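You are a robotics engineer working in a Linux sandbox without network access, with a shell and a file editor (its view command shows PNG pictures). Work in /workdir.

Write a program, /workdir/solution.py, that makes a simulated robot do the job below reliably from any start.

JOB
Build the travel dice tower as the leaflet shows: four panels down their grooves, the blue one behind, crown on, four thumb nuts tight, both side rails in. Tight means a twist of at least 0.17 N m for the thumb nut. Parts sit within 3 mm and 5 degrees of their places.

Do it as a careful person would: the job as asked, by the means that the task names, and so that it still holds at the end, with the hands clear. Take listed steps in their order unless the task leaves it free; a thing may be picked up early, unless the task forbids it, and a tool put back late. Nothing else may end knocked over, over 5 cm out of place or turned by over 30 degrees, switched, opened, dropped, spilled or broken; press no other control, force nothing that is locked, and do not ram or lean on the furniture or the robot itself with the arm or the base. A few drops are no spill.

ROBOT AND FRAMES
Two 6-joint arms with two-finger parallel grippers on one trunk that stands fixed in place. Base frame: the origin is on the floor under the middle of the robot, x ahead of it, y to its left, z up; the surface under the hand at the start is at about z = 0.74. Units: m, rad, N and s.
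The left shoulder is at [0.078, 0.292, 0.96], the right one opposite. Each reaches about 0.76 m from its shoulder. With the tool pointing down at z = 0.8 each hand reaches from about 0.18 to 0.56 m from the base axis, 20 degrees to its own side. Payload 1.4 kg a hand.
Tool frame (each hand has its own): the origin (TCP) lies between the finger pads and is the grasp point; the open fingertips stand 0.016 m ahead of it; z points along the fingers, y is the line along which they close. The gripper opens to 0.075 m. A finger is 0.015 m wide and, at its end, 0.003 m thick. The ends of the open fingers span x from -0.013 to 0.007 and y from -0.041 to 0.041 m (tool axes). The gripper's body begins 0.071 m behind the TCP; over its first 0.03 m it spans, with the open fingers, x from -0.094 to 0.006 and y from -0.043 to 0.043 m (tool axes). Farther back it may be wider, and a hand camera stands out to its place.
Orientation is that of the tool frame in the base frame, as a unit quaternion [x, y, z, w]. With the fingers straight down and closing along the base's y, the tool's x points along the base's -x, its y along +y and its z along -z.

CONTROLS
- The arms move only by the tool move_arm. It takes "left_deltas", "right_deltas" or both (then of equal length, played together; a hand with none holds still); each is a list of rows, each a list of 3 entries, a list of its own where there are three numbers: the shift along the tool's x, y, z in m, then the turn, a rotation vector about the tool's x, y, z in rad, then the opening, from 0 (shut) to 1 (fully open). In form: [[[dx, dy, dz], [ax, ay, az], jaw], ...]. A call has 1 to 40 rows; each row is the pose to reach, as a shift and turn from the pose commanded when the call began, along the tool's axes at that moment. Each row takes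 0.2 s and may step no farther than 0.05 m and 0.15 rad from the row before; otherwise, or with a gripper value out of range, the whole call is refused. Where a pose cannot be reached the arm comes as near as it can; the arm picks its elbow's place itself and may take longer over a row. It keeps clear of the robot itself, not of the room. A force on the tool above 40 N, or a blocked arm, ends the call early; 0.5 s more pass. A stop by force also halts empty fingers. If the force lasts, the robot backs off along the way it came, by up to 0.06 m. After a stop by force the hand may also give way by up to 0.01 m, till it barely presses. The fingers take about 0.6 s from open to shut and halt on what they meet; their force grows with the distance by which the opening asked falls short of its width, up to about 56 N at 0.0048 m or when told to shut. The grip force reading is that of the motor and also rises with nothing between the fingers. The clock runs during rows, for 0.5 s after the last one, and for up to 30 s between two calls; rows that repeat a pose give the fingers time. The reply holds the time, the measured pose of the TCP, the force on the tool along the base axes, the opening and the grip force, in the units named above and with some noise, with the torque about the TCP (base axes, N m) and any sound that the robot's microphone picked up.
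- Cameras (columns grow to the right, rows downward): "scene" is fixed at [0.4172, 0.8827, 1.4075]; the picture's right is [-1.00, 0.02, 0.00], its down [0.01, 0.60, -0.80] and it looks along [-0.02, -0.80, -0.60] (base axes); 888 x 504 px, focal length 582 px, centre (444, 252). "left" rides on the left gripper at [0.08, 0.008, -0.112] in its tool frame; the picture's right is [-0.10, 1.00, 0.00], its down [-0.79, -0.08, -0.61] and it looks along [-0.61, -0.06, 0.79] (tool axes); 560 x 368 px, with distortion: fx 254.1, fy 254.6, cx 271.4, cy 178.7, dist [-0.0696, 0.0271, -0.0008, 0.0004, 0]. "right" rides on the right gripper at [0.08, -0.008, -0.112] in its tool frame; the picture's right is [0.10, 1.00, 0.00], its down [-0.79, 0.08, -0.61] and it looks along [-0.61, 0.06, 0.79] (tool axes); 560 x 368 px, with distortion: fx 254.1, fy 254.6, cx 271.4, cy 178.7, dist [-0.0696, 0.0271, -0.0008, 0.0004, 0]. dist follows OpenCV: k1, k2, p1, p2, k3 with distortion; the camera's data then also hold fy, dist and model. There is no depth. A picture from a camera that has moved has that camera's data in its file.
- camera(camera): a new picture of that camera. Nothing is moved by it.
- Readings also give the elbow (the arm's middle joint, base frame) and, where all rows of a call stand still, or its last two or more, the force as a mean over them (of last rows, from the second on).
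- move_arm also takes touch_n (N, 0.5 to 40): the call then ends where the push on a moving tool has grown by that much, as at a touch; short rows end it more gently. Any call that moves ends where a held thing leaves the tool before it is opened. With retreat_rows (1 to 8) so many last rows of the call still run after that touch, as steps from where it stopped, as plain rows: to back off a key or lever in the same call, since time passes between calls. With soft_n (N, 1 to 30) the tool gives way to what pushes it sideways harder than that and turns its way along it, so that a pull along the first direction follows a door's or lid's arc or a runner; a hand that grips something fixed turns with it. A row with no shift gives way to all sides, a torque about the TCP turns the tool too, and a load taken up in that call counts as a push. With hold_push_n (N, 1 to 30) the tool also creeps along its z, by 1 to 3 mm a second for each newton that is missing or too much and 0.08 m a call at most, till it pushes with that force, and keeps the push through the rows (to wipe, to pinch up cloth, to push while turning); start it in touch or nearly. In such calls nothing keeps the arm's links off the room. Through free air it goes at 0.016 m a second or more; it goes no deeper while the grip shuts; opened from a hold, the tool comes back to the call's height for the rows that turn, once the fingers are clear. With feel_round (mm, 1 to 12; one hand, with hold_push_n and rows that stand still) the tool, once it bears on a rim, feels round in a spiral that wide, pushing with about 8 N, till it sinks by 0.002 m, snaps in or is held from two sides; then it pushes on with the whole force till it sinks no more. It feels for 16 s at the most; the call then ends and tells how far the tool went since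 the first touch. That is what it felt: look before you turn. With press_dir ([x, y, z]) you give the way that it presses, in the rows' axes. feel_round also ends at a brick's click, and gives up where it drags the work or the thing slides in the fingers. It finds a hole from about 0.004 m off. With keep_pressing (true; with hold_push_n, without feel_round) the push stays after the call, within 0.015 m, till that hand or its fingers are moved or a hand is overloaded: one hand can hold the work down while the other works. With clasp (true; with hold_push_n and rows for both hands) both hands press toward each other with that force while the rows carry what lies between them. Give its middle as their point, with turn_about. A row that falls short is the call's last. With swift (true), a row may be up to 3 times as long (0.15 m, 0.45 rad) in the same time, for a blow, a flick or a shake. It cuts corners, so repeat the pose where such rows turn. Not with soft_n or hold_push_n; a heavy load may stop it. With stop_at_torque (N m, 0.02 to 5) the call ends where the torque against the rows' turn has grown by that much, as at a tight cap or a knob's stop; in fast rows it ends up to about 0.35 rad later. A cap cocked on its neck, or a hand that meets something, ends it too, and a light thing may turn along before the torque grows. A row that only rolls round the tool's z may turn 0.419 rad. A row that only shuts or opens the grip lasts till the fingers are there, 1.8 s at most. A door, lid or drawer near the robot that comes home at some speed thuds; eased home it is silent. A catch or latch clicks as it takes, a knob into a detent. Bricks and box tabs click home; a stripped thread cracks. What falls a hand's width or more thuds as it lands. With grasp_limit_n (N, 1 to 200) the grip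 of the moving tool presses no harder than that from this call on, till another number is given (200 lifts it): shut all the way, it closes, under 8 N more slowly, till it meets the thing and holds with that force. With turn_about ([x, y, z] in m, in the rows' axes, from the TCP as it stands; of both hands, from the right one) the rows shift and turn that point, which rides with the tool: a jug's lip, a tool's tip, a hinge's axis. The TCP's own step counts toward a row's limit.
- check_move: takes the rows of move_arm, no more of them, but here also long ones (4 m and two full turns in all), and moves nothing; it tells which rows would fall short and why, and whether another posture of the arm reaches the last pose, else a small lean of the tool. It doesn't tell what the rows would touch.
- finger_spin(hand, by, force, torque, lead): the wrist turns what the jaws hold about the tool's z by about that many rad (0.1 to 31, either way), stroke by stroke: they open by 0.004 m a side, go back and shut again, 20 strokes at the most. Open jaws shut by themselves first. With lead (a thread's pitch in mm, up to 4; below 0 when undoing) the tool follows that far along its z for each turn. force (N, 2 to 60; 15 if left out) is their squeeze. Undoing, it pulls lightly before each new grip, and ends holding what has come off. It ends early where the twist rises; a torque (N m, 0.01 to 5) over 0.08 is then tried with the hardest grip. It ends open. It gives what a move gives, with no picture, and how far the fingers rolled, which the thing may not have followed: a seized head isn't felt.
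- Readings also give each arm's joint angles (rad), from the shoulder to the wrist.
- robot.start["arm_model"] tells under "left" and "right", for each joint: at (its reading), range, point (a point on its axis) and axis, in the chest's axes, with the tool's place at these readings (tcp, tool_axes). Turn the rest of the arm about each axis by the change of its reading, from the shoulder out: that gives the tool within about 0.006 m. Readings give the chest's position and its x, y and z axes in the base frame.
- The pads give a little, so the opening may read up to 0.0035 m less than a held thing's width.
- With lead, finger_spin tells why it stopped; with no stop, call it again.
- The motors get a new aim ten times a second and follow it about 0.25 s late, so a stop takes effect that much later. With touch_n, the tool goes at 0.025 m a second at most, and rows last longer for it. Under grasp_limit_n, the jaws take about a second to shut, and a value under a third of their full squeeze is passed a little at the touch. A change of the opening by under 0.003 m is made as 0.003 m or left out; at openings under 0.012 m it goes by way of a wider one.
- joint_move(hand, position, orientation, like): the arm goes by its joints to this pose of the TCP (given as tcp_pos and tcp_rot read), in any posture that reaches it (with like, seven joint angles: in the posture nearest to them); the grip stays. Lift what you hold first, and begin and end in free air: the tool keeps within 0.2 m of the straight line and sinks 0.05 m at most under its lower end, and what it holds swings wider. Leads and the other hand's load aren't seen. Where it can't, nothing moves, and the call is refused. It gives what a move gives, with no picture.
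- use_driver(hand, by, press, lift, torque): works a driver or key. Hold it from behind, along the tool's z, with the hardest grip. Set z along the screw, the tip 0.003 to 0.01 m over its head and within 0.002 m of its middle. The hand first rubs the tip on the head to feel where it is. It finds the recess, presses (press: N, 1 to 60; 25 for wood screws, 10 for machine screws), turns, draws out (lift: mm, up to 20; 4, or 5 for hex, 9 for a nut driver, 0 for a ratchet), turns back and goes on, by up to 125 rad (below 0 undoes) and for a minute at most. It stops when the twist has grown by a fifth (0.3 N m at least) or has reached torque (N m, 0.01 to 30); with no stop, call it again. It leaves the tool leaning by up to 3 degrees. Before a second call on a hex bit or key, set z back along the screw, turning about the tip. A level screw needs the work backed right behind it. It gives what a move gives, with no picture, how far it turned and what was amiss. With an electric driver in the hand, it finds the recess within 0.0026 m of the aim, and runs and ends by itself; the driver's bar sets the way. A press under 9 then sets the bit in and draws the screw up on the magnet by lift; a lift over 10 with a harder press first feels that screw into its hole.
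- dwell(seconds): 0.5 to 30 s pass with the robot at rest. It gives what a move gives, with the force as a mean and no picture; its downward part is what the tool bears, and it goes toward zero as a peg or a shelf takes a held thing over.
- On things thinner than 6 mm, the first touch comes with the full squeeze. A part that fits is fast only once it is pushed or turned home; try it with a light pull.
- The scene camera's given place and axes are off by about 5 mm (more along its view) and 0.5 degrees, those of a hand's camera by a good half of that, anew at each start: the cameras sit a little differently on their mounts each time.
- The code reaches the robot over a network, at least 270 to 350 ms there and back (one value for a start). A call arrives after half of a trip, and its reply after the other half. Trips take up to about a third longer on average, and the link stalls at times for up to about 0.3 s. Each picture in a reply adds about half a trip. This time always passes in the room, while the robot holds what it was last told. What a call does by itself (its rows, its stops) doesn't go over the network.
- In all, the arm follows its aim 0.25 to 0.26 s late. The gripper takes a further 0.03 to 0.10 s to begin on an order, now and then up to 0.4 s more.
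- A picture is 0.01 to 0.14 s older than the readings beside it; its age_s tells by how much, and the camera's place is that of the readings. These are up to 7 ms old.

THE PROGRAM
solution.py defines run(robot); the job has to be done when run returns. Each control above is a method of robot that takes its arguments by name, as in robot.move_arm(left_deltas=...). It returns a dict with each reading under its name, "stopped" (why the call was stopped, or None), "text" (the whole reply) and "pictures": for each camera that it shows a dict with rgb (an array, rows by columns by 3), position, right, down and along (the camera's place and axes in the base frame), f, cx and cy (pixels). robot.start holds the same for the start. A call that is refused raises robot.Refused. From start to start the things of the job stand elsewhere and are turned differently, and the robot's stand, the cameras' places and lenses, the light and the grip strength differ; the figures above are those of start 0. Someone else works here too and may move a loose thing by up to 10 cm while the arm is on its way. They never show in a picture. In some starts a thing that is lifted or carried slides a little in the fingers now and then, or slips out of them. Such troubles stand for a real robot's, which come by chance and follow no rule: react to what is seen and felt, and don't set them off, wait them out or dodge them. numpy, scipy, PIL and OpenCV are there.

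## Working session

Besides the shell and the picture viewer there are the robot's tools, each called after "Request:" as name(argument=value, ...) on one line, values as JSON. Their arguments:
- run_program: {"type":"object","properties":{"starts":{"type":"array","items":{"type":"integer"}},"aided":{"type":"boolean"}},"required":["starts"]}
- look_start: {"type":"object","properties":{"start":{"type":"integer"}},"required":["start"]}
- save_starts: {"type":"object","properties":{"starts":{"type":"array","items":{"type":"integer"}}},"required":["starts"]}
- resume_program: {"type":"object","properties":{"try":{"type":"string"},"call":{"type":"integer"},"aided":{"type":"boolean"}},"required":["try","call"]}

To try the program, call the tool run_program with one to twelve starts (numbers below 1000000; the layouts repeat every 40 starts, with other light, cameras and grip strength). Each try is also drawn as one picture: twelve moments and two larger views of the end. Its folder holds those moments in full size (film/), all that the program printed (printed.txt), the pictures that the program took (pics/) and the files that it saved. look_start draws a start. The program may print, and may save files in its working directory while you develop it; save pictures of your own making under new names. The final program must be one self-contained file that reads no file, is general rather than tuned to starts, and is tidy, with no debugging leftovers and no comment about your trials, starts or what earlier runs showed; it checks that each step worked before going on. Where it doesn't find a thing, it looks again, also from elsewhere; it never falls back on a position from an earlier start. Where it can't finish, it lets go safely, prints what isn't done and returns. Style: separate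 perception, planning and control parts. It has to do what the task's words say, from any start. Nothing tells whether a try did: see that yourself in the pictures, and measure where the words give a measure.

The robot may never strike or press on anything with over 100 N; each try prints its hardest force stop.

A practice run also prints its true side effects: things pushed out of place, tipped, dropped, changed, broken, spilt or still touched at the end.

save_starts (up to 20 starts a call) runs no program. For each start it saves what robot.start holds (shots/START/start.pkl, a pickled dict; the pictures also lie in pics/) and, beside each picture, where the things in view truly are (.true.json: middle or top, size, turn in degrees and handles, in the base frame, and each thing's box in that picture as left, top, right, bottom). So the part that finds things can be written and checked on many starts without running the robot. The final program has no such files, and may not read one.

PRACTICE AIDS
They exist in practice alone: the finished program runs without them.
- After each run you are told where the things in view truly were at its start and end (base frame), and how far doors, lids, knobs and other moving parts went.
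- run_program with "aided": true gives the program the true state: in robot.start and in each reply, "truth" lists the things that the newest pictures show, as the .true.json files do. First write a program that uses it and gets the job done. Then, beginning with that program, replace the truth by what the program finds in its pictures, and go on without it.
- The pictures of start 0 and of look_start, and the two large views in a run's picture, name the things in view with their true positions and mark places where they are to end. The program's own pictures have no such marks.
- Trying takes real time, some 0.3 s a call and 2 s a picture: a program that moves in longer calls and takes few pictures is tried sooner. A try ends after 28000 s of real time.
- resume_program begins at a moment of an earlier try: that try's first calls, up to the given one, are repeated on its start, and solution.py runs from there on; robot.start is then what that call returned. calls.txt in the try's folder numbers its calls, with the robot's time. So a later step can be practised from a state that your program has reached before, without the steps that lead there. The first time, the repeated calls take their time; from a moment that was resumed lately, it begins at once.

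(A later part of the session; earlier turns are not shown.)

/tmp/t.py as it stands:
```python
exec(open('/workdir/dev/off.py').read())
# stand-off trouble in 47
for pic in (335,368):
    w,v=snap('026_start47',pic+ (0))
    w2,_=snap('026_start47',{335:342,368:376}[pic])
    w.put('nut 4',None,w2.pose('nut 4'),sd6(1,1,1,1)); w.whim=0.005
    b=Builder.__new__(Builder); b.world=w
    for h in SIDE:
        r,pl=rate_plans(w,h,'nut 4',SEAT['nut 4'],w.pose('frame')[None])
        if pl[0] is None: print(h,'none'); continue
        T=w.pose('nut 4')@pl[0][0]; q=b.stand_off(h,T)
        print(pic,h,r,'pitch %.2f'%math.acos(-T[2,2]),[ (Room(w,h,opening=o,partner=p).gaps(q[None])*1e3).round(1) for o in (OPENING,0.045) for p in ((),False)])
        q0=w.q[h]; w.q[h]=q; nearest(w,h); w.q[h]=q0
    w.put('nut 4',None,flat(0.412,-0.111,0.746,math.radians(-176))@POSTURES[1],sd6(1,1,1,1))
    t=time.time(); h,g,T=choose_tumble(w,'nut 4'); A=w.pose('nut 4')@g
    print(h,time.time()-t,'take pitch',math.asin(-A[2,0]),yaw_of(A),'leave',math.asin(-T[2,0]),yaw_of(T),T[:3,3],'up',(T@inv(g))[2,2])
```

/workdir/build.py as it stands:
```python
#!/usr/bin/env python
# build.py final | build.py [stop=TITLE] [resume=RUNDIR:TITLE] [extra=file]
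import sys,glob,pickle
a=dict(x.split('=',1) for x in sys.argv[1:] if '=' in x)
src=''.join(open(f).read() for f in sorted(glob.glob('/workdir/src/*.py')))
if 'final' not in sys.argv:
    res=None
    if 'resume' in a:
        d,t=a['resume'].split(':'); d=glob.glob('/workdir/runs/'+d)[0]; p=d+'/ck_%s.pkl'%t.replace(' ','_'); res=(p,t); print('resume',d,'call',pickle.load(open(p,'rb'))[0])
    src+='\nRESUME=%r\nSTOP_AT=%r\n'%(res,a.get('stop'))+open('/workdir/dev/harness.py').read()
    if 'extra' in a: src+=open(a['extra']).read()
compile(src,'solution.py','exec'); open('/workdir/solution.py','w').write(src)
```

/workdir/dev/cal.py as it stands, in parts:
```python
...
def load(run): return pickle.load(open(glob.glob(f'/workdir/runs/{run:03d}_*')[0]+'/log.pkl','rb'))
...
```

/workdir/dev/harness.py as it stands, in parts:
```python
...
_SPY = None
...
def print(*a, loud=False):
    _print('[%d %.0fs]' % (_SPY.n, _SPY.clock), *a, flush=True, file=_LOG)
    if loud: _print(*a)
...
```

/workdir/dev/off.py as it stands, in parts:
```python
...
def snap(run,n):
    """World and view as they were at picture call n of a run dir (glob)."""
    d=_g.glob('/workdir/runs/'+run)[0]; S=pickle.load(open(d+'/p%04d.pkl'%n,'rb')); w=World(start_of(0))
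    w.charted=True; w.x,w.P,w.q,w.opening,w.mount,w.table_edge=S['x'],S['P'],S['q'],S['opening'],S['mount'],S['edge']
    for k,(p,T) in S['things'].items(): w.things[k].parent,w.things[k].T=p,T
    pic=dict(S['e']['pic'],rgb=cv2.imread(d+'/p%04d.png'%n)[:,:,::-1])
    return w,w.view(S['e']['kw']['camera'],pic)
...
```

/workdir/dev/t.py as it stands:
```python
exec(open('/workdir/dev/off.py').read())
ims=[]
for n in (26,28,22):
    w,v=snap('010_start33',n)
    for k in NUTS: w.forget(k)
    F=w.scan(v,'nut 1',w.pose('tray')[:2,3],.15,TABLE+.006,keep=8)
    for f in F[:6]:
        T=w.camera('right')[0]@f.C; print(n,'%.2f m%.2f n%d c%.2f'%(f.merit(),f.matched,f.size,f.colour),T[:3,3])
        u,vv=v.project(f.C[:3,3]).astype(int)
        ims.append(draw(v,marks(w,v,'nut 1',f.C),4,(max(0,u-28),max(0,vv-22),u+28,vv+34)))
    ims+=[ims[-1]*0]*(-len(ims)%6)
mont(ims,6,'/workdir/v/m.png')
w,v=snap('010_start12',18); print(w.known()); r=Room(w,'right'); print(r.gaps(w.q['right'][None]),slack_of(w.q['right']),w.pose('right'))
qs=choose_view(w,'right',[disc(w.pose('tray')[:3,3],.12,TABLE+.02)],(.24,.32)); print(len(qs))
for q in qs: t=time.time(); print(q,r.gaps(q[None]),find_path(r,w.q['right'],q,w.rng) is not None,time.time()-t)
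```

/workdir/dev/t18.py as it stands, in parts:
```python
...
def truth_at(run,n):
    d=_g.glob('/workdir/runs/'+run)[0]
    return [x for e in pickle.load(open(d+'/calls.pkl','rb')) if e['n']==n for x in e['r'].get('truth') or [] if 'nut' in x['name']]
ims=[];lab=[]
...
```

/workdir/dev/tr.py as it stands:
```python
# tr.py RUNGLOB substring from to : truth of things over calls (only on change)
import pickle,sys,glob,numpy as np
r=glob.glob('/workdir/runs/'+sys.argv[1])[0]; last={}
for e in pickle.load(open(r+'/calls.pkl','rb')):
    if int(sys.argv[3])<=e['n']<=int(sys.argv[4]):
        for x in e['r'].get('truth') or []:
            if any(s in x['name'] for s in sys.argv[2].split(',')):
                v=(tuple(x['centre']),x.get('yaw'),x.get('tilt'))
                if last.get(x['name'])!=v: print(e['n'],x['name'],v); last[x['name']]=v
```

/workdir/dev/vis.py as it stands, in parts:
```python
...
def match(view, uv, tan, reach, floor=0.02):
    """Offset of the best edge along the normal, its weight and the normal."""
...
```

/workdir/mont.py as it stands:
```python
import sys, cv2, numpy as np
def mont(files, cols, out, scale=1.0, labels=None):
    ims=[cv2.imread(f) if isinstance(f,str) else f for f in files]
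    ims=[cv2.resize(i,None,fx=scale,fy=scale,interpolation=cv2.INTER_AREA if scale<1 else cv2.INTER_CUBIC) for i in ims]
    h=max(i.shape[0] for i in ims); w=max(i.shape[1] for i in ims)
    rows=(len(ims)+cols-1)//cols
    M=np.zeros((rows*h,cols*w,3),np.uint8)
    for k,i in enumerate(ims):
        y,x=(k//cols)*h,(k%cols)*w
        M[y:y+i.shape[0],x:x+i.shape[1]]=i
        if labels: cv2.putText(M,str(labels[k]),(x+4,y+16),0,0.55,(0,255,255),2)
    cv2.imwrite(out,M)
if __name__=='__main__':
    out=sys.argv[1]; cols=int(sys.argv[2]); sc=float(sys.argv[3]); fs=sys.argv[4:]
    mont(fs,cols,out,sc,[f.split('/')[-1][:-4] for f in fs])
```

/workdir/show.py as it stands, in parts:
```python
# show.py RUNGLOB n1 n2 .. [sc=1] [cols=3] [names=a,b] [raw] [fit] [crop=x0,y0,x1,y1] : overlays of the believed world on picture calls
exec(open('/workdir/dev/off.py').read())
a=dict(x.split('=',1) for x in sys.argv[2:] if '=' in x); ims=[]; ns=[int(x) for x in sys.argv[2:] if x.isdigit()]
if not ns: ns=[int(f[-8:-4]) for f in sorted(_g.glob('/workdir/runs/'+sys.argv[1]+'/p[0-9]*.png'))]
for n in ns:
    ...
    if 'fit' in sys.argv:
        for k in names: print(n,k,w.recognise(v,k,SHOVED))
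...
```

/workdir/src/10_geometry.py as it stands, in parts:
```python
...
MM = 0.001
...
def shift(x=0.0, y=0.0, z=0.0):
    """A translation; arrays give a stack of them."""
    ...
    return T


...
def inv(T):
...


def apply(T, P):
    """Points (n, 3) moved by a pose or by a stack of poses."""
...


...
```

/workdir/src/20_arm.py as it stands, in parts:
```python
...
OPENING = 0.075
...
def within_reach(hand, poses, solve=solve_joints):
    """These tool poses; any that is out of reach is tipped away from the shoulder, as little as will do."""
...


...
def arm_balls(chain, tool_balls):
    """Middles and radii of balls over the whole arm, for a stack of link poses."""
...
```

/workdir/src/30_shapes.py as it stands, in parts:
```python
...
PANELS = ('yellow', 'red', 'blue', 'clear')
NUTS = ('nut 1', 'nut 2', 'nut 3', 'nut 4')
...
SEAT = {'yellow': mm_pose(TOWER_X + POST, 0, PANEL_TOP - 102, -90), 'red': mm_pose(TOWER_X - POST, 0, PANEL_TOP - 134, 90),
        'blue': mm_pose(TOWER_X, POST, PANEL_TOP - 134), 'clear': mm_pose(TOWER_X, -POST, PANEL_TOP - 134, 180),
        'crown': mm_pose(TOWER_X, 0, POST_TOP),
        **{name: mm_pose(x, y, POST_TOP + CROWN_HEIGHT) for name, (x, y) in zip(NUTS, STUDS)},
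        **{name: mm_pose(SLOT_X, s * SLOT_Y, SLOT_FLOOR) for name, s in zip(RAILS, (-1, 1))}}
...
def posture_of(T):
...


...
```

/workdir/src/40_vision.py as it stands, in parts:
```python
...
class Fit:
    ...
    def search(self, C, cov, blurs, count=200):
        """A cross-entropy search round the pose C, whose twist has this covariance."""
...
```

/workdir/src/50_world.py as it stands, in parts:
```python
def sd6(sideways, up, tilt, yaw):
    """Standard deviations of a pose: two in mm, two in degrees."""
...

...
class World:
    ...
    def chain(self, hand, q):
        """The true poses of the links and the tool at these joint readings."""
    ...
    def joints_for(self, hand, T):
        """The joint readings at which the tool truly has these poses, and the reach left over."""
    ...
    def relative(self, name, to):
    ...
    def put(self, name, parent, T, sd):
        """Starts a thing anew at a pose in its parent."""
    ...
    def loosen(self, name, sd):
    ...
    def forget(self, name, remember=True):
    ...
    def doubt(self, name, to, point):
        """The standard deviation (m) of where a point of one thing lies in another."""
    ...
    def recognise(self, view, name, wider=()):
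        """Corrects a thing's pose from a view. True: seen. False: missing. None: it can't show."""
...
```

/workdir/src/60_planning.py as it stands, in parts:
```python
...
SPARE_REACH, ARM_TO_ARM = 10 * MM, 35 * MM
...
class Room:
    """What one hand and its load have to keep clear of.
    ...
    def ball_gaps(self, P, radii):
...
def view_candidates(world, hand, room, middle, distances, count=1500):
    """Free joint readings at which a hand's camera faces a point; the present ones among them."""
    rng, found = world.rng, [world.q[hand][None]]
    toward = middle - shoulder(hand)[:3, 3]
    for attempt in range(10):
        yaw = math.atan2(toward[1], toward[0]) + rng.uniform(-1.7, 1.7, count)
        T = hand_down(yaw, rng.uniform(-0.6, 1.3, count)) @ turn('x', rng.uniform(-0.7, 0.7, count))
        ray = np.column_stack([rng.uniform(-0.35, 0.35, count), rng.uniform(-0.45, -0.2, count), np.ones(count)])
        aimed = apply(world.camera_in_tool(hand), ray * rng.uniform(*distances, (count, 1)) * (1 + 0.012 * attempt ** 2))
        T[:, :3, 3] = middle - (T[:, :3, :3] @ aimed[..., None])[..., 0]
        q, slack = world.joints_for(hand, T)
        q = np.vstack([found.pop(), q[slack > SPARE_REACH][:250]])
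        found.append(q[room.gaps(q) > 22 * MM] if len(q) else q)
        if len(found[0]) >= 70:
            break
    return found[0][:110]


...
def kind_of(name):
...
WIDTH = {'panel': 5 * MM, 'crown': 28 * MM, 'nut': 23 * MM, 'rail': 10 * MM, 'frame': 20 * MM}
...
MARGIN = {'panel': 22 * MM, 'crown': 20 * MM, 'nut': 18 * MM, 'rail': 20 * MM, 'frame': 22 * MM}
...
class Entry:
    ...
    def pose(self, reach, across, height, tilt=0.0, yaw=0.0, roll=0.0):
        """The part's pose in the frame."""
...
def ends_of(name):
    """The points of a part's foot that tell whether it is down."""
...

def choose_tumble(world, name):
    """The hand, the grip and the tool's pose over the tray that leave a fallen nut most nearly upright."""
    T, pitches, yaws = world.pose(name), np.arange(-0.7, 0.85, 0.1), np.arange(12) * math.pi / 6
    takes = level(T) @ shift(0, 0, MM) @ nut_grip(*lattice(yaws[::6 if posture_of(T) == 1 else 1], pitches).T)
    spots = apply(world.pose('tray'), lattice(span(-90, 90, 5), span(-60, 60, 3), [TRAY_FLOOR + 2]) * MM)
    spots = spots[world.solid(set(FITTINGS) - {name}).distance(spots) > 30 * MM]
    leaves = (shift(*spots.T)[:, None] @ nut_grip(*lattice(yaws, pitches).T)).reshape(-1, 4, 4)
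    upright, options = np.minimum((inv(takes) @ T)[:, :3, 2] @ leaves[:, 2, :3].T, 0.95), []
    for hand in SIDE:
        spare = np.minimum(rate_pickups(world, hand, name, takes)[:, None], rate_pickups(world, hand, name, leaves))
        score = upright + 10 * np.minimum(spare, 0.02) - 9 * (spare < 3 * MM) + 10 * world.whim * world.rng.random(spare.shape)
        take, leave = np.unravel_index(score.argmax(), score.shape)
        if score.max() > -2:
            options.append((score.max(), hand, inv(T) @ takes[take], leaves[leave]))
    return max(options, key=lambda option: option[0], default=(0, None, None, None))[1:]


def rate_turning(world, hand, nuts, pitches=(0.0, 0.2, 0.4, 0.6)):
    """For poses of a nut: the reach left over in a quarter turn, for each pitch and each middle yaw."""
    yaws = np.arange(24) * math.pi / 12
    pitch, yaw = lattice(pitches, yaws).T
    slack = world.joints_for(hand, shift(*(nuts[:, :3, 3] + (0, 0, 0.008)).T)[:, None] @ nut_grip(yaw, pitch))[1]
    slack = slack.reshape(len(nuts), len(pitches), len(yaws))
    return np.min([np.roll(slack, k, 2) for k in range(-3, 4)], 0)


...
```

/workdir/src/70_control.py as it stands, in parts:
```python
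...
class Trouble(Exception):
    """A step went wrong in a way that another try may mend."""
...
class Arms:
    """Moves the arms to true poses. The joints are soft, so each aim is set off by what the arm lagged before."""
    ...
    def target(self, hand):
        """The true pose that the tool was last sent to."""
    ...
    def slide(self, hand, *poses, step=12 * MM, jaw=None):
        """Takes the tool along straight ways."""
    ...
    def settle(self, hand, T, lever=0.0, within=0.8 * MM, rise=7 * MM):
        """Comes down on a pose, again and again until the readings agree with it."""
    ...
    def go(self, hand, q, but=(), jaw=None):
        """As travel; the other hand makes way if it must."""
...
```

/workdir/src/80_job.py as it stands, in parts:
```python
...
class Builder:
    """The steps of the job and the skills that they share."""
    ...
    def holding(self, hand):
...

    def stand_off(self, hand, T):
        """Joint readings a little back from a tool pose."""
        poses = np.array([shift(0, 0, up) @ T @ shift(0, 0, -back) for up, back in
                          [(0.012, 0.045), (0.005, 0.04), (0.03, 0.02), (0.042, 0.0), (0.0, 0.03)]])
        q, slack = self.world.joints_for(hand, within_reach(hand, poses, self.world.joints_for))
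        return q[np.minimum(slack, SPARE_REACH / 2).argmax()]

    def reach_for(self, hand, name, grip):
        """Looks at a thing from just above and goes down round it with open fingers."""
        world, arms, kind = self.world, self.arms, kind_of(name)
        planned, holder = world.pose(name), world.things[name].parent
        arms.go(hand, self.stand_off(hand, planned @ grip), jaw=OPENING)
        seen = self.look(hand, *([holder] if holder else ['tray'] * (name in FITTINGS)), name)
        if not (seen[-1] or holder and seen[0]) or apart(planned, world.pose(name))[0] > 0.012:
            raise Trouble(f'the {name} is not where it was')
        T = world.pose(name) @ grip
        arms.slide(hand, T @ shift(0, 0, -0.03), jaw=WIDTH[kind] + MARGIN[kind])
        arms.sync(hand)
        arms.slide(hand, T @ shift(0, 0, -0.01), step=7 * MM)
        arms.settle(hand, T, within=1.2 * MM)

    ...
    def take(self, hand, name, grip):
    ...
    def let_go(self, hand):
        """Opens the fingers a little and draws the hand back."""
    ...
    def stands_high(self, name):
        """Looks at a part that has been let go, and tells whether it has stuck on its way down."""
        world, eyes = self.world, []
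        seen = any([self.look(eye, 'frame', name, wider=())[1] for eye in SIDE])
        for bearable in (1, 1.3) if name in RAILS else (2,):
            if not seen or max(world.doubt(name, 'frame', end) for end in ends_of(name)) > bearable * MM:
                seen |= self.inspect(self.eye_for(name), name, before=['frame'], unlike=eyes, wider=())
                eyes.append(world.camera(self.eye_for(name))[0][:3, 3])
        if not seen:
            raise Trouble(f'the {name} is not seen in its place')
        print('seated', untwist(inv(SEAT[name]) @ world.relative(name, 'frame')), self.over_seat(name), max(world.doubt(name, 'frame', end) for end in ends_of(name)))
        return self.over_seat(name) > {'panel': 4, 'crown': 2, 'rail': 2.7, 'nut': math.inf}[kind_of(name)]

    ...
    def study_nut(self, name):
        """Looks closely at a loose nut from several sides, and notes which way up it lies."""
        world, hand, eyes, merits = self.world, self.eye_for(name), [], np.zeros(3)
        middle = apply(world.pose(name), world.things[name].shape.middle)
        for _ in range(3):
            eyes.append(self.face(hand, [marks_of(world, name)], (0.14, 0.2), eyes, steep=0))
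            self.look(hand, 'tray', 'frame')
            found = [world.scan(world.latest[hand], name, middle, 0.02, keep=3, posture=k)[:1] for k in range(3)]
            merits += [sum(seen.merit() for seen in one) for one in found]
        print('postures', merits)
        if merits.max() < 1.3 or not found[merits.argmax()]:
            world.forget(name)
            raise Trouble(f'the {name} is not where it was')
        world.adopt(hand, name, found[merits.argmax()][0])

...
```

```bash
cd /workdir && python - <<'E'
from dev.ed import *
cut(60,"    q, slack = world.joints_for(hand, T)\n    slack = np.minimum(slack, world","        tips = ","""    q, slack = world.joints_for(hand, np.array([T, shift(0, 0, 0.045) @ T]))
    slack = slack.min(0)
    kind, near = kind_of(name), slack > 0
    if near.any():
        room = Room(world, hand, [name], WIDTH[kind] + MARGIN[kind], partner=False)
        gaps = room.ball_gaps(*arm_balls(world.chain(hand, q[:, near]), room.balls)).min(0)
""")
cut(80,"    def stand_off(self","    def reach_for",'''    def stand_off(self, hand, T, room=None):
        """Joint readings a little back from a tool pose; with `room`, where that has space for them."""
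        poses = np.array([shift(0, 0, up) @ T @ shift(0, 0, -back) for up, back in
                          [(0.012, 0.045), (0.005, 0.04), (0.03, 0.02), (0.042, 0.0), (0.0, 0.03)]])
        q, slack = self.world.joints_for(hand, within_reach(hand, poses, self.world.joints_for))
        return q[np.minimum(np.minimum(slack, room.gaps(q) if room else 1), SPARE_REACH / 2).argmax()]

''')
sub(80,"self.stand_off(hand, planned @ grip), jaw","self.stand_off(hand, planned @ grip, Room(world, hand, opening=OPENING, partner=False)), jaw")
E
sed -i 's/q=b.stand_off(h,T)/q=b.stand_off(h,T,Room(w,h,opening=OPENING,partner=False))/' /tmp/t.py; python /tmp/t.py; cat > /tmp/t2.py <<'E'
exec(open('/workdir/dev/off.py').read())
import re
# rail check offline: the looks after letting go
for r in sorted(_g.glob('/workdir/runs/02[56]*')):
    run=os.path.basename(r); out=''; cur=None
    for l in open(r+'/log.txt'):
        m=re.search(r'===== fit the (rail \d)',l)
        if m: cur=m[1]
        m=re.match(r'\[(\d+) \d+s\] seated',l)
        if cur and m:
            n=int(m[1]); ns=[k for k in range(n-3,n+1) if os.path.exists(r+'/p%04d.pkl'%k)][-2:]
            w,v=snap(run,ns[0]); w.loosen(cur,np.array([2*MM,0,1.5*MM,0,0.04,0])); s=''
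            for k in ns:
                w2,v=snap(run,k); w.q=w2.q; w.opening=w2.opening
                for nm in ('crown','frame'): w.recognise(v,nm)
                s+=str(w.recognise(v,cur))[0]
            out+=' | %s %s d%.1f'%(s,((apply(w.relative(cur,'frame'),ends_of(cur))[:,2]-SEAT[cur][2,3])/MM).round(1),1e3*max(w.doubt(cur,'frame',e) for e in ends_of(cur)))
    print(run,out)
E
python /tmp/t2.py
```

```text
335 left [0.027] pitch 0.40 [array([8.3]), array([8.3]), array([8.3]), array([8.3])]
   frame 13.6 [  88    0 -122   33]
   crown 8.3 [  88    0 -122   33]
   fixed 35.8 arm0
335 right [0.036] pitch 0.40 [array([33.6]), array([33.6]), array([33.6]), array([33.6])]
   fixed 33.6 [  88    0 -122   33]
right 0.46688365936279297 take pitch 0.4999999999999998 -3.07177948351002 leave -0.7 1.5707963267948963 [ 0.407 -0.318  0.768] up 0.9320390859672263
368 left [0.028] pitch 0.30 [array([-50.7]), array([10.]), array([-50.7]), array([10.])]
   crown 10.0 [  88    0 -122   33]
   fixed 36.9 arm0
368 right [0.036] pitch 0.40 [array([34.2]), array([34.2]), array([34.2]), array([34.2])]
   fixed 34.2 [  88    0 -122   33]
right 0.33753514289855957 take pitch 0.4999999999999998 -3.07177948351002 leave -0.7 1.5707963267948963 [ 0.408 -0.319  0.768] up 0.9320390859672263
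025_start115  | TT [-0.3 -0.7] d0.5 | TT [-0.4 -1. ] d0.8
025_start51  | TT [-0.2 -0.8] d0.8 | TT [-0.6 -0.5] d0.4
025_start66  | TT [ 0.2 -0.6] d0.6 | TT [-0.1 -0.3] d1.2
025_start79  | TT [-1.4 -0.6] d1.1 | TT [-1.  -0.6] d0.7
026_start45  | TT [ 1.5 -2.2] d1.1 | TT [-1.7 -0.6] d0.8
026_start47 
026_start49  | TT [ 1.  -0.2] d0.9 | TT [-1. -0.] d0.6
026_start55  | TT [ 0.1 -0.4] d0.9 | TT [ 0.2 -0.9] d0.9
026_start59  | TT [1.5 1.1] d1.1 | TT [0.6 1. ] d0.8
026_start68  | TT [0.4 0.2] d1.4 | TT [0.3 8.6] d0.7 | TT [0.9 7.6] d0.7
026_start70 
026_start71  | TT [ 0.4 -0.3] d0.8 | TT [-0.3  0.1] d0.8
```

```bash
cd /workdir && sed -i "s/'rail': 2.7, 'nut'/'rail': 3.2, 'nut'/" src/80_job.py && cat > dev/x_drop.py <<'E'

# ---- dev: skip panels and tightening; flip one nut, drop the others in transit
import re as _re
_src = open('/workdir/src/60_planning.py').read()
_src = _src[_src.index('def choose_tumble'):_src.index('def rate_turning')].replace('def choose_tumble', 'def _anti').replace('np.minimum((inv(takes) @ T)', 'np.minimum(-(inv(takes) @ T)')
exec(_src)
_steps = Builder.steps
Builder.steps = lambda b: [s for s in _steps(b) if s[1] not in PANELS and not s[0].startswith('tighten')]
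_done = set(); _rng = np.random.default_rng(int(_re.search(r'start(\d+)', _os.getcwd())[1]))
_fit = Builder.fit_part
def _fit2(b, name):
    if name == 'nut 1' and name not in _done:
        _done.add(name); w, a = b.world, b.arms
        for k in range(2):
            hand, grip, T = _anti(w, name)
            b.take(hand, name, grip); a.slide(hand, shift(0, 0, 0.035) @ a.target(hand), step=6 * MM)
            a.go(hand, w.joints_for(hand, shift(0, 0, 0.03) @ T)[0]); a.settle(hand, T, within=1.5 * MM)
            w.put(name, None, w.pose(name), sd6(3, 3, 1, 1)); b.let_go(hand); b.study_nut(name)
            print('FLIPPED', posture_of(w.pose(name)), [x['tilt'] for x in _SPY.truth or [] if 'nut' in x['name']], loud=True)
        w.forget(name); raise Trouble('flipped on purpose')
    _fit(b, name)
Builder.fit_part = _fit2
_send = Arms._send
def _send2(a, hand, aims, jaws, detour=0.0, **o):
    name = _SPY.b.holding(hand)
    if name in NUTS and name not in _done and len(aims) > 11 and detour > 0.5:
        _done.add(name); k = int(_rng.integers(4, min(len(aims) - 3, 12)))
        _send(a, hand, aims[:k + 2], list(jaws[:k - 1]) + [0.03] * 3, detour, **o)
        a.grip(hand, 0)
        print('DROPPED', name, a.world.pose(hand)[:3, 3], [(x['centre'], x['tilt']) for x in _SPY.truth or [] if 'nut' in x['name'] and x['tilt'] > 20], loud=True)
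        raise Trouble('dropped on purpose')
    _send(a, hand, aims, jaws, detour, **o)
Arms._send = _send2
E
python build.py extra=dev/x_drop.py
```

```text
(no output)
```

Request:
run_program(starts=[47,70,68,13], aided=true)

```text
start 47: the program ran to its end; ended at 2108 s after 754 calls; force stops 0; side effects: none; picture: runs/027_start47/film.png
truly, at the start (base frame, m): tower frame middle [0.322, 0.081, 0.827], turned 66.0 degrees; short yellow panel middle [0.285, 0.408, 0.798], turned -90.0 degrees; clear panel middle [0.31, 0.292, 0.815], turned -90.0 degrees; blue panel middle [0.395, 0.408, 0.815], turned -90.0 degrees; tall red panel middle [0.369, 0.292, 0.814], turned -90.0 degrees; square crown middle [0.372, -0.173, 0.752], turned -90.0 degrees; side rail middle [0.28, -0.288, 0.761], turned -90.0 degrees; side rail middle [0.28, -0.162, 0.761], turned -90.0 degrees; thumb nut middle [0.401, -0.261, 0.753], turned 103.0 degrees; thumb nut middle [0.411, -0.328, 0.753], turned -90.0 degrees; thumb nut middle [0.361, -0.274, 0.753], turned 86.0 degrees; thumb nut middle [0.363, -0.324, 0.753], turned -157.0 degrees; fittings tray middle [0.35, -0.225, 0.746], turned -90.0 degrees; panel stand middle [0.34, 0.35, 0.753], turned -90.0 degrees; travel tower leaflet middle [0.659, -0.157, 0.873], turned -77.0 degrees
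truly, at the end (base frame, m): tower frame middle [0.336, 0.072, 0.827], turned -39.0 degrees; short yellow panel middle [0.285, 0.409, 0.798], turned -90.0 degrees; clear panel middle [0.31, 0.293, 0.815], turned -90.0 degrees; blue panel middle [0.395, 0.409, 0.815], turned -90.0 degrees; tall red panel middle [0.37, 0.293, 0.814], turned -90.0 degrees; square crown middle [0.294, 0.108, 0.899], turned -130.0 degrees; side rail middle [0.275, -0.289, 0.761], turned -90.0 degrees; side rail middle [0.275, -0.163, 0.761], turned -89.0 degrees; thumb nut middle [0.33, 0.053, 0.765], turned 150.0 degrees; thumb nut middle [0.406, -0.328, 0.753], turned -90.0 degrees; thumb nut middle [0.23, 0.101, 0.918], turned 159.0 degrees; thumb nut middle [0.358, -0.324, 0.753], turned -156.0 degrees; panel stand middle [0.34, 0.351, 0.753], turned -90.0 degrees; fittings tray middle [0.345, -0.225, 0.746], turned -90.0 degrees; red t-shirt middle [0.544, 0.627, 0.79], its own corners (two of the hem, then the upper outer ends) [[0.501, 0.528, 0.746], [0.519, 0.56, 0.745], [0.584, 0.53, 0.774], [0.569, 0.53, 0.748]], the middle of its top edge [0.566, 0.685, 0.823], 12% lying open; washing basket middle [0.55, 0.63, 0.782], turned -180.0 degrees
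FLIPPED 1 [0, 0, 90, 0]
FLIPPED 2 [0, 0, 180, 0]
fit the nut 1: flipped on purpose
fit the nut 1: the nut 1 does not stand up
fit the nut 1: the nut 1 did not go in
DROPPED nut 2 [ 0.4458 -0.0826  0.86  ] []
fit the nut 2: dropped on purpose
fit the nut 2: the fingers missed the nut 2
fit the nut 2: the fingers missed the nut 2
fit the nut 2: the nut 2 did not go in
fit the nut 2: the nut 2 cannot be seen well enough over the frame
fit the nut 2: the nut 2 cannot be seen well enough over the frame
fit the nut 2: the nut 2 did not go in
NOT DONE fit the nut 2

start 70: the program ran to its end; ended at 851 s after 290 calls; force stops 0; side effects: none; picture: runs/027_start70/film.png
truly, at the start (base frame, m): tower frame middle [0.331, 0.125, 0.827], turned -75.0 degrees; short yellow panel middle [0.318, 0.46, 0.798], turned -92.0 degrees; clear panel middle [0.338, 0.343, 0.815], turned -92.0 degrees; blue panel middle [0.428, 0.455, 0.815], turned -92.0 degrees; tall red panel middle [0.398, 0.341, 0.814], turned -92.0 degrees; square crown middle [0.429, -0.127, 0.752], turned -84.0 degrees; side rail middle [0.349, -0.25, 0.761], turned -84.0 degrees; side rail middle [0.337, -0.125, 0.761], turned -84.0 degrees; thumb nut middle [0.478, -0.221, 0.753], turned -84.0 degrees; thumb nut middle [0.483, -0.277, 0.753], turned -84.0 degrees; thumb nut middle [0.424, -0.215, 0.753], turned 9.0 degrees; thumb nut middle [0.426, -0.283, 0.753], turned -84.0 degrees; fittings tray middle [0.413, -0.181, 0.746], turned -84.0 degrees; panel stand middle [0.371, 0.4, 0.753], turned -92.0 degrees
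truly, at the end (base frame, m): tower frame middle [0.329, 0.103, 0.827], turned -70.0 degrees; short yellow panel middle [0.318, 0.46, 0.798], turned -92.0 degrees; clear panel middle [0.338, 0.343, 0.815], turned -92.0 degrees; blue panel middle [0.428, 0.455, 0.815], turned -92.0 degrees; tall red panel middle [0.398, 0.341, 0.814], turned -92.0 degrees; square crown middle [0.31, 0.155, 0.899], turned -161.0 degrees; side rail middle [0.349, -0.25, 0.761], turned -84.0 degrees; side rail middle [0.337, -0.125, 0.761], turned -84.0 degrees; thumb nut middle [0.582, 0.03, 0.747], turned -42.0 degrees; thumb nut middle [0.483, -0.277, 0.753], turned -84.0 degrees; thumb nut middle [0.254, 0.182, 0.918], turned 51.0 degrees; thumb nut middle [0.426, -0.283, 0.753], turned -84.0 degrees; panel stand middle [0.371, 0.4, 0.753], turned -92.0 degrees; fittings tray middle [0.413, -0.181, 0.746], turned -84.0 degrees
FLIPPED 1 [0, 0, 90, 0]
FLIPPED 2 [0, 0, 180, 0]
fit the nut 1: flipped on purpose
DROPPED nut 2 [0.3615 0.0759 0.948 ] [([0.582, 0.03, 0.747], 180)]
fit the nut 2: dropped on purpose
fit the nut 2: the fallen nut 2 is out of reach
fit the nut 2: the fallen nut 2 is out of reach
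fit the nut 2: the fallen nut 2 is out of reach
fit the nut 2: the fallen nut 2 is out of reach
fit the nut 2: the fallen nut 2 is out of reach
fit the nut 2: the fallen nut 2 is out of reach
NOT DONE fit the nut 2

start 68: the program ran to its end; ended at 884 s after 295 calls; force stops 0; side effects: none; picture: runs/027_start68/film.png
truly, at the start (base frame, m): tower frame middle [0.415, -0.016, 0.827], turned 104.0 degrees; short yellow panel middle [0.335, 0.308, 0.798], turned -90.0 degrees; clear panel middle [0.36, 0.192, 0.815], turned -90.0 degrees; blue panel middle [0.445, 0.308, 0.815], turned -90.0 degrees; tall red panel middle [0.419, 0.192, 0.814], turned -90.0 degrees; square crown middle [0.401, -0.276, 0.752], turned -84.0 degrees; side rail middle [0.322, -0.4, 0.761], turned -84.0 degrees; side rail middle [0.308, -0.275, 0.761], turned -84.0 degrees; thumb nut middle [0.45, -0.37, 0.753], turned -84.0 degrees; thumb nut middle [0.456, -0.426, 0.753], turned -84.0 degrees; thumb nut middle [0.395, -0.387, 0.753], turned -139.0 degrees; thumb nut middle [0.399, -0.432, 0.753], turned -84.0 degrees; fittings tray middle [0.384, -0.33, 0.746], turned -84.0 degrees; panel stand middle [0.39, 0.25, 0.753], turned -90.0 degrees; red t-shirt middle [0.594, 0.526, 0.79], its own corners (two of the hem, then the upper outer ends) [[0.551, 0.428, 0.746], [0.569, 0.46, 0.745], [0.634, 0.43, 0.774], [0.619, 0.43, 0.748]], the middle of its top edge [0.616, 0.584, 0.823], 12% lying open; washing basket middle [0.6, 0.53, 0.782], turned 180.0 degrees
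truly, at the end (base frame, m): tower frame middle [0.298, -0.015, 0.827], turned -89.0 degrees; short yellow panel middle [0.335, 0.308, 0.798], turned -90.0 degrees; clear panel middle [0.36, 0.192, 0.815], turned -90.0 degrees; blue panel middle [0.445, 0.308, 0.815], turned -90.0 degrees; tall red panel middle [0.419, 0.192, 0.814], turned -90.0 degrees; square crown middle [0.297, 0.04, 0.899], turned -178.0 degrees; side rail middle [0.322, -0.4, 0.761], turned -84.0 degrees; side rail middle [0.308, -0.275, 0.761], turned -84.0 degrees; thumb nut middle [0.45, -0.37, 0.753], turned -84.0 degrees; thumb nut middle [0.385, -0.33, 0.756], turned -107.0 degrees; thumb nut middle [0.395, -0.387, 0.753], turned -139.0 degrees; thumb nut middle [0.399, -0.432, 0.753], turned -84.0 degrees; fittings tray middle [0.385, -0.33, 0.746], turned -84.0 degrees; panel stand middle [0.39, 0.25, 0.753], turned -90.0 degrees; red t-shirt middle [0.594, 0.526, 0.79], its own corners (two of the hem, then the upper outer ends) [[0.551, 0.428, 0.746], [0.569, 0.46, 0.745], [0.634, 0.43, 0.774], [0.619, 0.43, 0.748]], the middle of its top edge [0.616, 0.584, 0.823], 12% lying open; washing basket middle [0.6, 0.53, 0.782], turned 180.0 degrees
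FLIPPED 1 [0, 90, 0, 0]
FLIPPED 2 [0, 180, 0, 0]
fit the nut 1: flipped on purpose
fit the nut 1: the nut 1 is not where it was
fit the nut 1: the nut 1 is not where it was
fit the nut 1: the nut 1 is not where it was
fit the nut 1: the nut 1 is not where it was
fit the nut 1: the nut 1 is not where it was
fit the nut 1: the nut 1 is not where it was
NOT DONE fit the nut 1

start 13: the program ran to its end; ended at 2716 s after 950 calls; force stops 0; side effects: none; picture: runs/027_start13/film.png
truly, at the start (base frame, m): tower frame middle [0.452, 0.087, 0.827], turned 21.0 degrees; short yellow panel middle [0.392, 0.39, 0.798], turned -78.0 degrees; clear panel middle [0.44, 0.281, 0.815], turned -78.0 degrees; blue panel middle [0.5, 0.412, 0.815], turned -78.0 degrees; tall red panel middle [0.498, 0.293, 0.814], turned -78.0 degrees; square crown middle [0.522, -0.173, 0.752], turned -90.0 degrees; side rail middle [0.43, -0.288, 0.761], turned -90.0 degrees; side rail middle [0.43, -0.162, 0.761], turned -90.0 degrees; thumb nut middle [0.561, -0.272, 0.753], turned -90.0 degrees; thumb nut middle [0.561, -0.328, 0.753], turned -90.0 degrees; thumb nut middle [0.512, -0.284, 0.753], turned -31.0 degrees; thumb nut middle [0.503, -0.328, 0.753], turned -90.0 degrees; panel stand middle [0.458, 0.344, 0.753], turned -78.0 degrees; fittings tray middle [0.5, -0.225, 0.746], turned -90.0 degrees
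truly, at the end (base frame, m): tower frame middle [0.345, 0.033, 0.827], turned -79.0 degrees; short yellow panel middle [0.392, 0.39, 0.798], turned -78.0 degrees; clear panel middle [0.44, 0.281, 0.815], turned -78.0 degrees; blue panel middle [0.5, 0.412, 0.815], turned -78.0 degrees; tall red panel middle [0.498, 0.293, 0.814], turned -78.0 degrees; square crown middle [0.334, 0.088, 0.899], turned -79.0 degrees; side rail middle [0.434, -0.293, 0.761], turned -95.0 degrees; side rail middle [0.43, -0.162, 0.761], turned -90.0 degrees; thumb nut middle [0.369, 0.14, 0.918], turned -80.0 degrees; thumb nut middle [0.299, 0.034, 0.918], turned -106.0 degrees; thumb nut middle [0.281, 0.123, 0.918], turned -35.0 degrees; thumb nut middle [0.387, 0.052, 0.918], turned 35.0 degrees; panel stand middle [0.458, 0.344, 0.753], turned -78.0 degrees; fittings tray middle [0.5, -0.225, 0.746], turned -90.0 degrees
FLIPPED 1 [90, 0, 0, 0]
FLIPPED 2 [180, 0, 0, 0]
fit the nut 1: flipped on purpose
fit the nut 1: the right arm stopped: stopped in row 1 (right hand): the held thing left the tool; the commanded pose is now the measured one
fit the nut 1: the nut 1 is not where it was
fit the nut 1: the nut 1 is not where it was
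fit the nut 2: the nut 2 is not where it was
DROPPED nut 2 [ 0.545  -0.1942  0.7918] []
fit the nut 2: dropped on purpose
DROPPED nut 3 [ 0.3833 -0.0027  0.9443] [([0.568, 0.047, 0.747], 180)]
fit the nut 3: dropped on purpose
fit the nut 3: the nut 3 does not stand up
DROPPED nut 4 [0.4133 0.0283 0.9575] [([0.456, -0.061, 0.747], 180)]
fit the nut 4: dropped on purpose
fit the nut 4: the right arm stopped: stopped in row 6 (right hand): the held thing left the tool; the commanded pose is now the measured one
fit the nut 4: the nut 4 is not where it was
fit the nut 4: the nut 4 did not go in
fit the rail 1: the right arm has no free way
fit the rail 1: the right arm has no free way
fit the rail 1: the right arm has no free way
fit the rail 1: the right arm has no free way
fit the rail 1: the right arm has no free way
fit the rail 1: the right arm has no free way
fit the rail 1: the right arm has no free way
NOT DONE fit the rail 1
```

```bash
cd /workdir; cat > dev/lg.py <<'E'
# lg.py RUNGLOB from to [all]: compact log with the truth of loose/odd nuts
import sys,re,glob,pickle
r=glob.glob('/workdir/runs/'+sys.argv[1])[0]; L={e['n']:e for e in pickle.load(open(r+'/calls.pkl','rb'))}
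for l in open(r+'/log.txt'):
    m=re.match(r'\[(\d+) \d+s\] *(.*)',l)
    if not m or not int(sys.argv[2])<=int(m[1])<=int(sys.argv[3]): continue
    t=m[2]
    if 'all' not in sys.argv and re.match(r'see . (crown|frame|tray|stand)|#.*stops so far[^,]*, the hardest at \d+ N.\]$',t): continue
    if 'noscan' in sys.argv and t.startswith('scan'): continue
    t=re.sub(r' \d\.\ds$','',t); t=re.sub(r'(\d\.\d\d)\d+',r'\1',t); t=re.sub(r' +',' ',t)
    if t.startswith(('postures','gripped nut')) or ': ' in t:
        t+='  TRUE '+' '.join('%s/%d'%(x['centre'],x['tilt']) for k in (int(m[1]),) for x in L[k]['r'].get('truth') or [] if 'nut' in x['name'] and (x['tilt']>5))
    print(m[1],t[:190])
E
python dev/lg.py 027_start68 105 175 | head -70
```

```text
105 scan nut 1 0.36 0.34
105 scan nut 1 0.77 0.76 0.71
105 scan nut 1 0.41 0.40 0.39
107 scan nut 1 0.43 0.39 0.32
107 scan nut 1 0.69 0.69 0.67
107 scan nut 1 0.44 0.44 0.43
109 scan nut 1 0.36 0.34 0.34
109 scan nut 1 0.56 0.47 0.43
109 scan nut 1 0.34 0.34
109 postures [1.15 2.02 1.18]  TRUE [0.44, -0.284, 0.757]/90
109 FLIPPED 1 [0, 90, 0, 0]
111 see r nut 1 True (0.76 n90 c1.0 s3) moved 0.5 1.6
116 gripped nut 1 0.02 [ 0.00 0.00 0.00 -0.00 0.00 -0.00]  TRUE [0.44, -0.284, 0.757]/90
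122 scan nut 1 0.47 0.45 0.44
122 scan nut 1 0.40 0.37 0.37
122 scan nut 1 0.76 0.75 0.75
124 scan nut 1 0.60 0.58 0.58
124 scan nut 1 0.36 0.36 0.34
124 scan nut 1 0.70 0.70 0.69
126 scan nut 1 0.43 0.39
126 scan nut 1 0.49 0.33
126 scan nut 1 0.66 0.66 0.66
126 postures [1.50 1.24 2.12]  TRUE [0.441, -0.278, 0.753]/180
126 FLIPPED 2 [0, 180, 0, 0]
126 fit the nut 1: flipped on purpose  TRUE [0.441, -0.278, 0.753]/180
133 see l nut 1 False (0.11 n67 c0.0 s7) moved 0.0 0.0
135 see l nut 1 False (0.32 n42 c1.0 s44) moved 0.0 0.0
137 see r nut 1 True (0.47 n64 c1.0 s2) moved 0.7 0.0
138 scan nut 1 0.48 0.47
138 scan nut 1 0.46 0.44 0.43
138 scan nut 1 0.75 0.74 0.73
140 scan nut 1 0.55 0.51 0.51
140 scan nut 1 0.42 0.38 0.34
140 scan nut 1 0.61 0.60
142 scan nut 1 0.42 0.39 0.38
142 scan nut 1 0.36 0.34
142 scan nut 1 0.62 0.53 0.51
142 postures [1.44 1.24 1.97]  TRUE [0.441, -0.278, 0.753]/180
144 see r nut 1 True (0.59 n86 c1.0 s16) moved 2.7 0.0
149 gripped nut 1 0.02 [ 0.00 -0.00 0.00 -0.00 -0.00 0.00]  TRUE [0.441, -0.278, 0.754]/180
155 scan nut 1 0.49 0.48 0.44
155 scan nut 1 0.69 0.62 0.59
155 scan nut 1 0.55 0.49
157 scan nut 1 0.43 0.35
157 scan nut 1 0.64 0.55 0.53
157 scan nut 1 0.37 0.37
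159 scan nut 1 
159 scan nut 1 0.49 0.47 0.36
159 scan nut 1 0.51 0.34
159 postures [0.91 1.81 1.43]  TRUE [0.457, -0.409, 0.757]/90
161 see r nut 1 True (0.56 n64 c1.0 s1) moved 0.5 0.3
165 gripped nut 1 0.02 [-0.00 0.00 -0.00 -0.00 0.00 0.00]  TRUE [0.457, -0.409, 0.757]/89
173 scan nut 1 0.39 0.36 0.33
173 scan nut 1 0.35 0.35
173 scan nut 1 0.51 0.31
175 scan nut 1 0.40 0.39 0.38
175 scan nut 1 0.36 0.34 0.33
175 scan nut 1 0.35
```

```bash
cd /workdir && python dev/tr.py 027_start68 nut 163 200 | awk '!s[$4 $5 $6 $8]++' | head; python dev/lg.py 027_start68 176 215 noscan | head -30; python show.py 027_start68 155 159 161 173 175 177 sc=2 cols=3 z=0.5 raw
```

```text
163 thumb nut ((0.45, -0.37, 0.753), -84.0, 0)
163 thumb nut ((0.457, -0.409, 0.757), -29.0, 90)
163 thumb nut ((0.395, -0.387, 0.753), -139.0, 0)
163 thumb nut ((0.399, -0.432, 0.753), -84.0, 0)
165 thumb nut ((0.457, -0.409, 0.757), -40.0, 89)
166 thumb nut ((0.455, -0.408, 0.784), -40.0, 89)
167 thumb nut ((0.383, -0.331, 0.786), -108.0, 37)
168 thumb nut ((0.384, -0.33, 0.757), -108.0, 37)
169 thumb nut ((0.384, -0.33, 0.758), -108.0, 37)
170 thumb nut ((0.385, -0.33, 0.756), -107.0, 41)
177 postures [1.15 0.70 0.86]  TRUE [0.385, -0.33, 0.756]/41
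177 fit the nut 1: the nut 1 is not where it was  TRUE [0.385, -0.33, 0.756]/41
184 see l nut 1 False (0.11 n69 c0.0 s0) moved 0.0 0.0
186 see l nut 1 False (0.13 n69 c0.0 s4) moved 0.0 0.0
188 see r nut 1 False (0.01 n62 c0.0 s0) moved 0.0 0.0
190 see r nut 1 False (0.02 n63 c0.0 s1) moved 0.0 0.0
200 postures [1.02 1.25 1.05]  TRUE [0.385, -0.33, 0.756]/41
200 fit the nut 1: the nut 1 is not where it was  TRUE [0.385, -0.33, 0.756]/41
206 see l nut 1 False (0.12 n68 c0.0 s4) moved 0.0 0.0
208 see l nut 1 False (0.14 n74 c0.0 s4) moved 0.0 0.0
210 see r nut 1 False (0.05 n54 c0.0 s0) moved 0.0 0.0
212 see r nut 1 False (0.06 n90 c0.0 s13) moved 0.0 0.0
```

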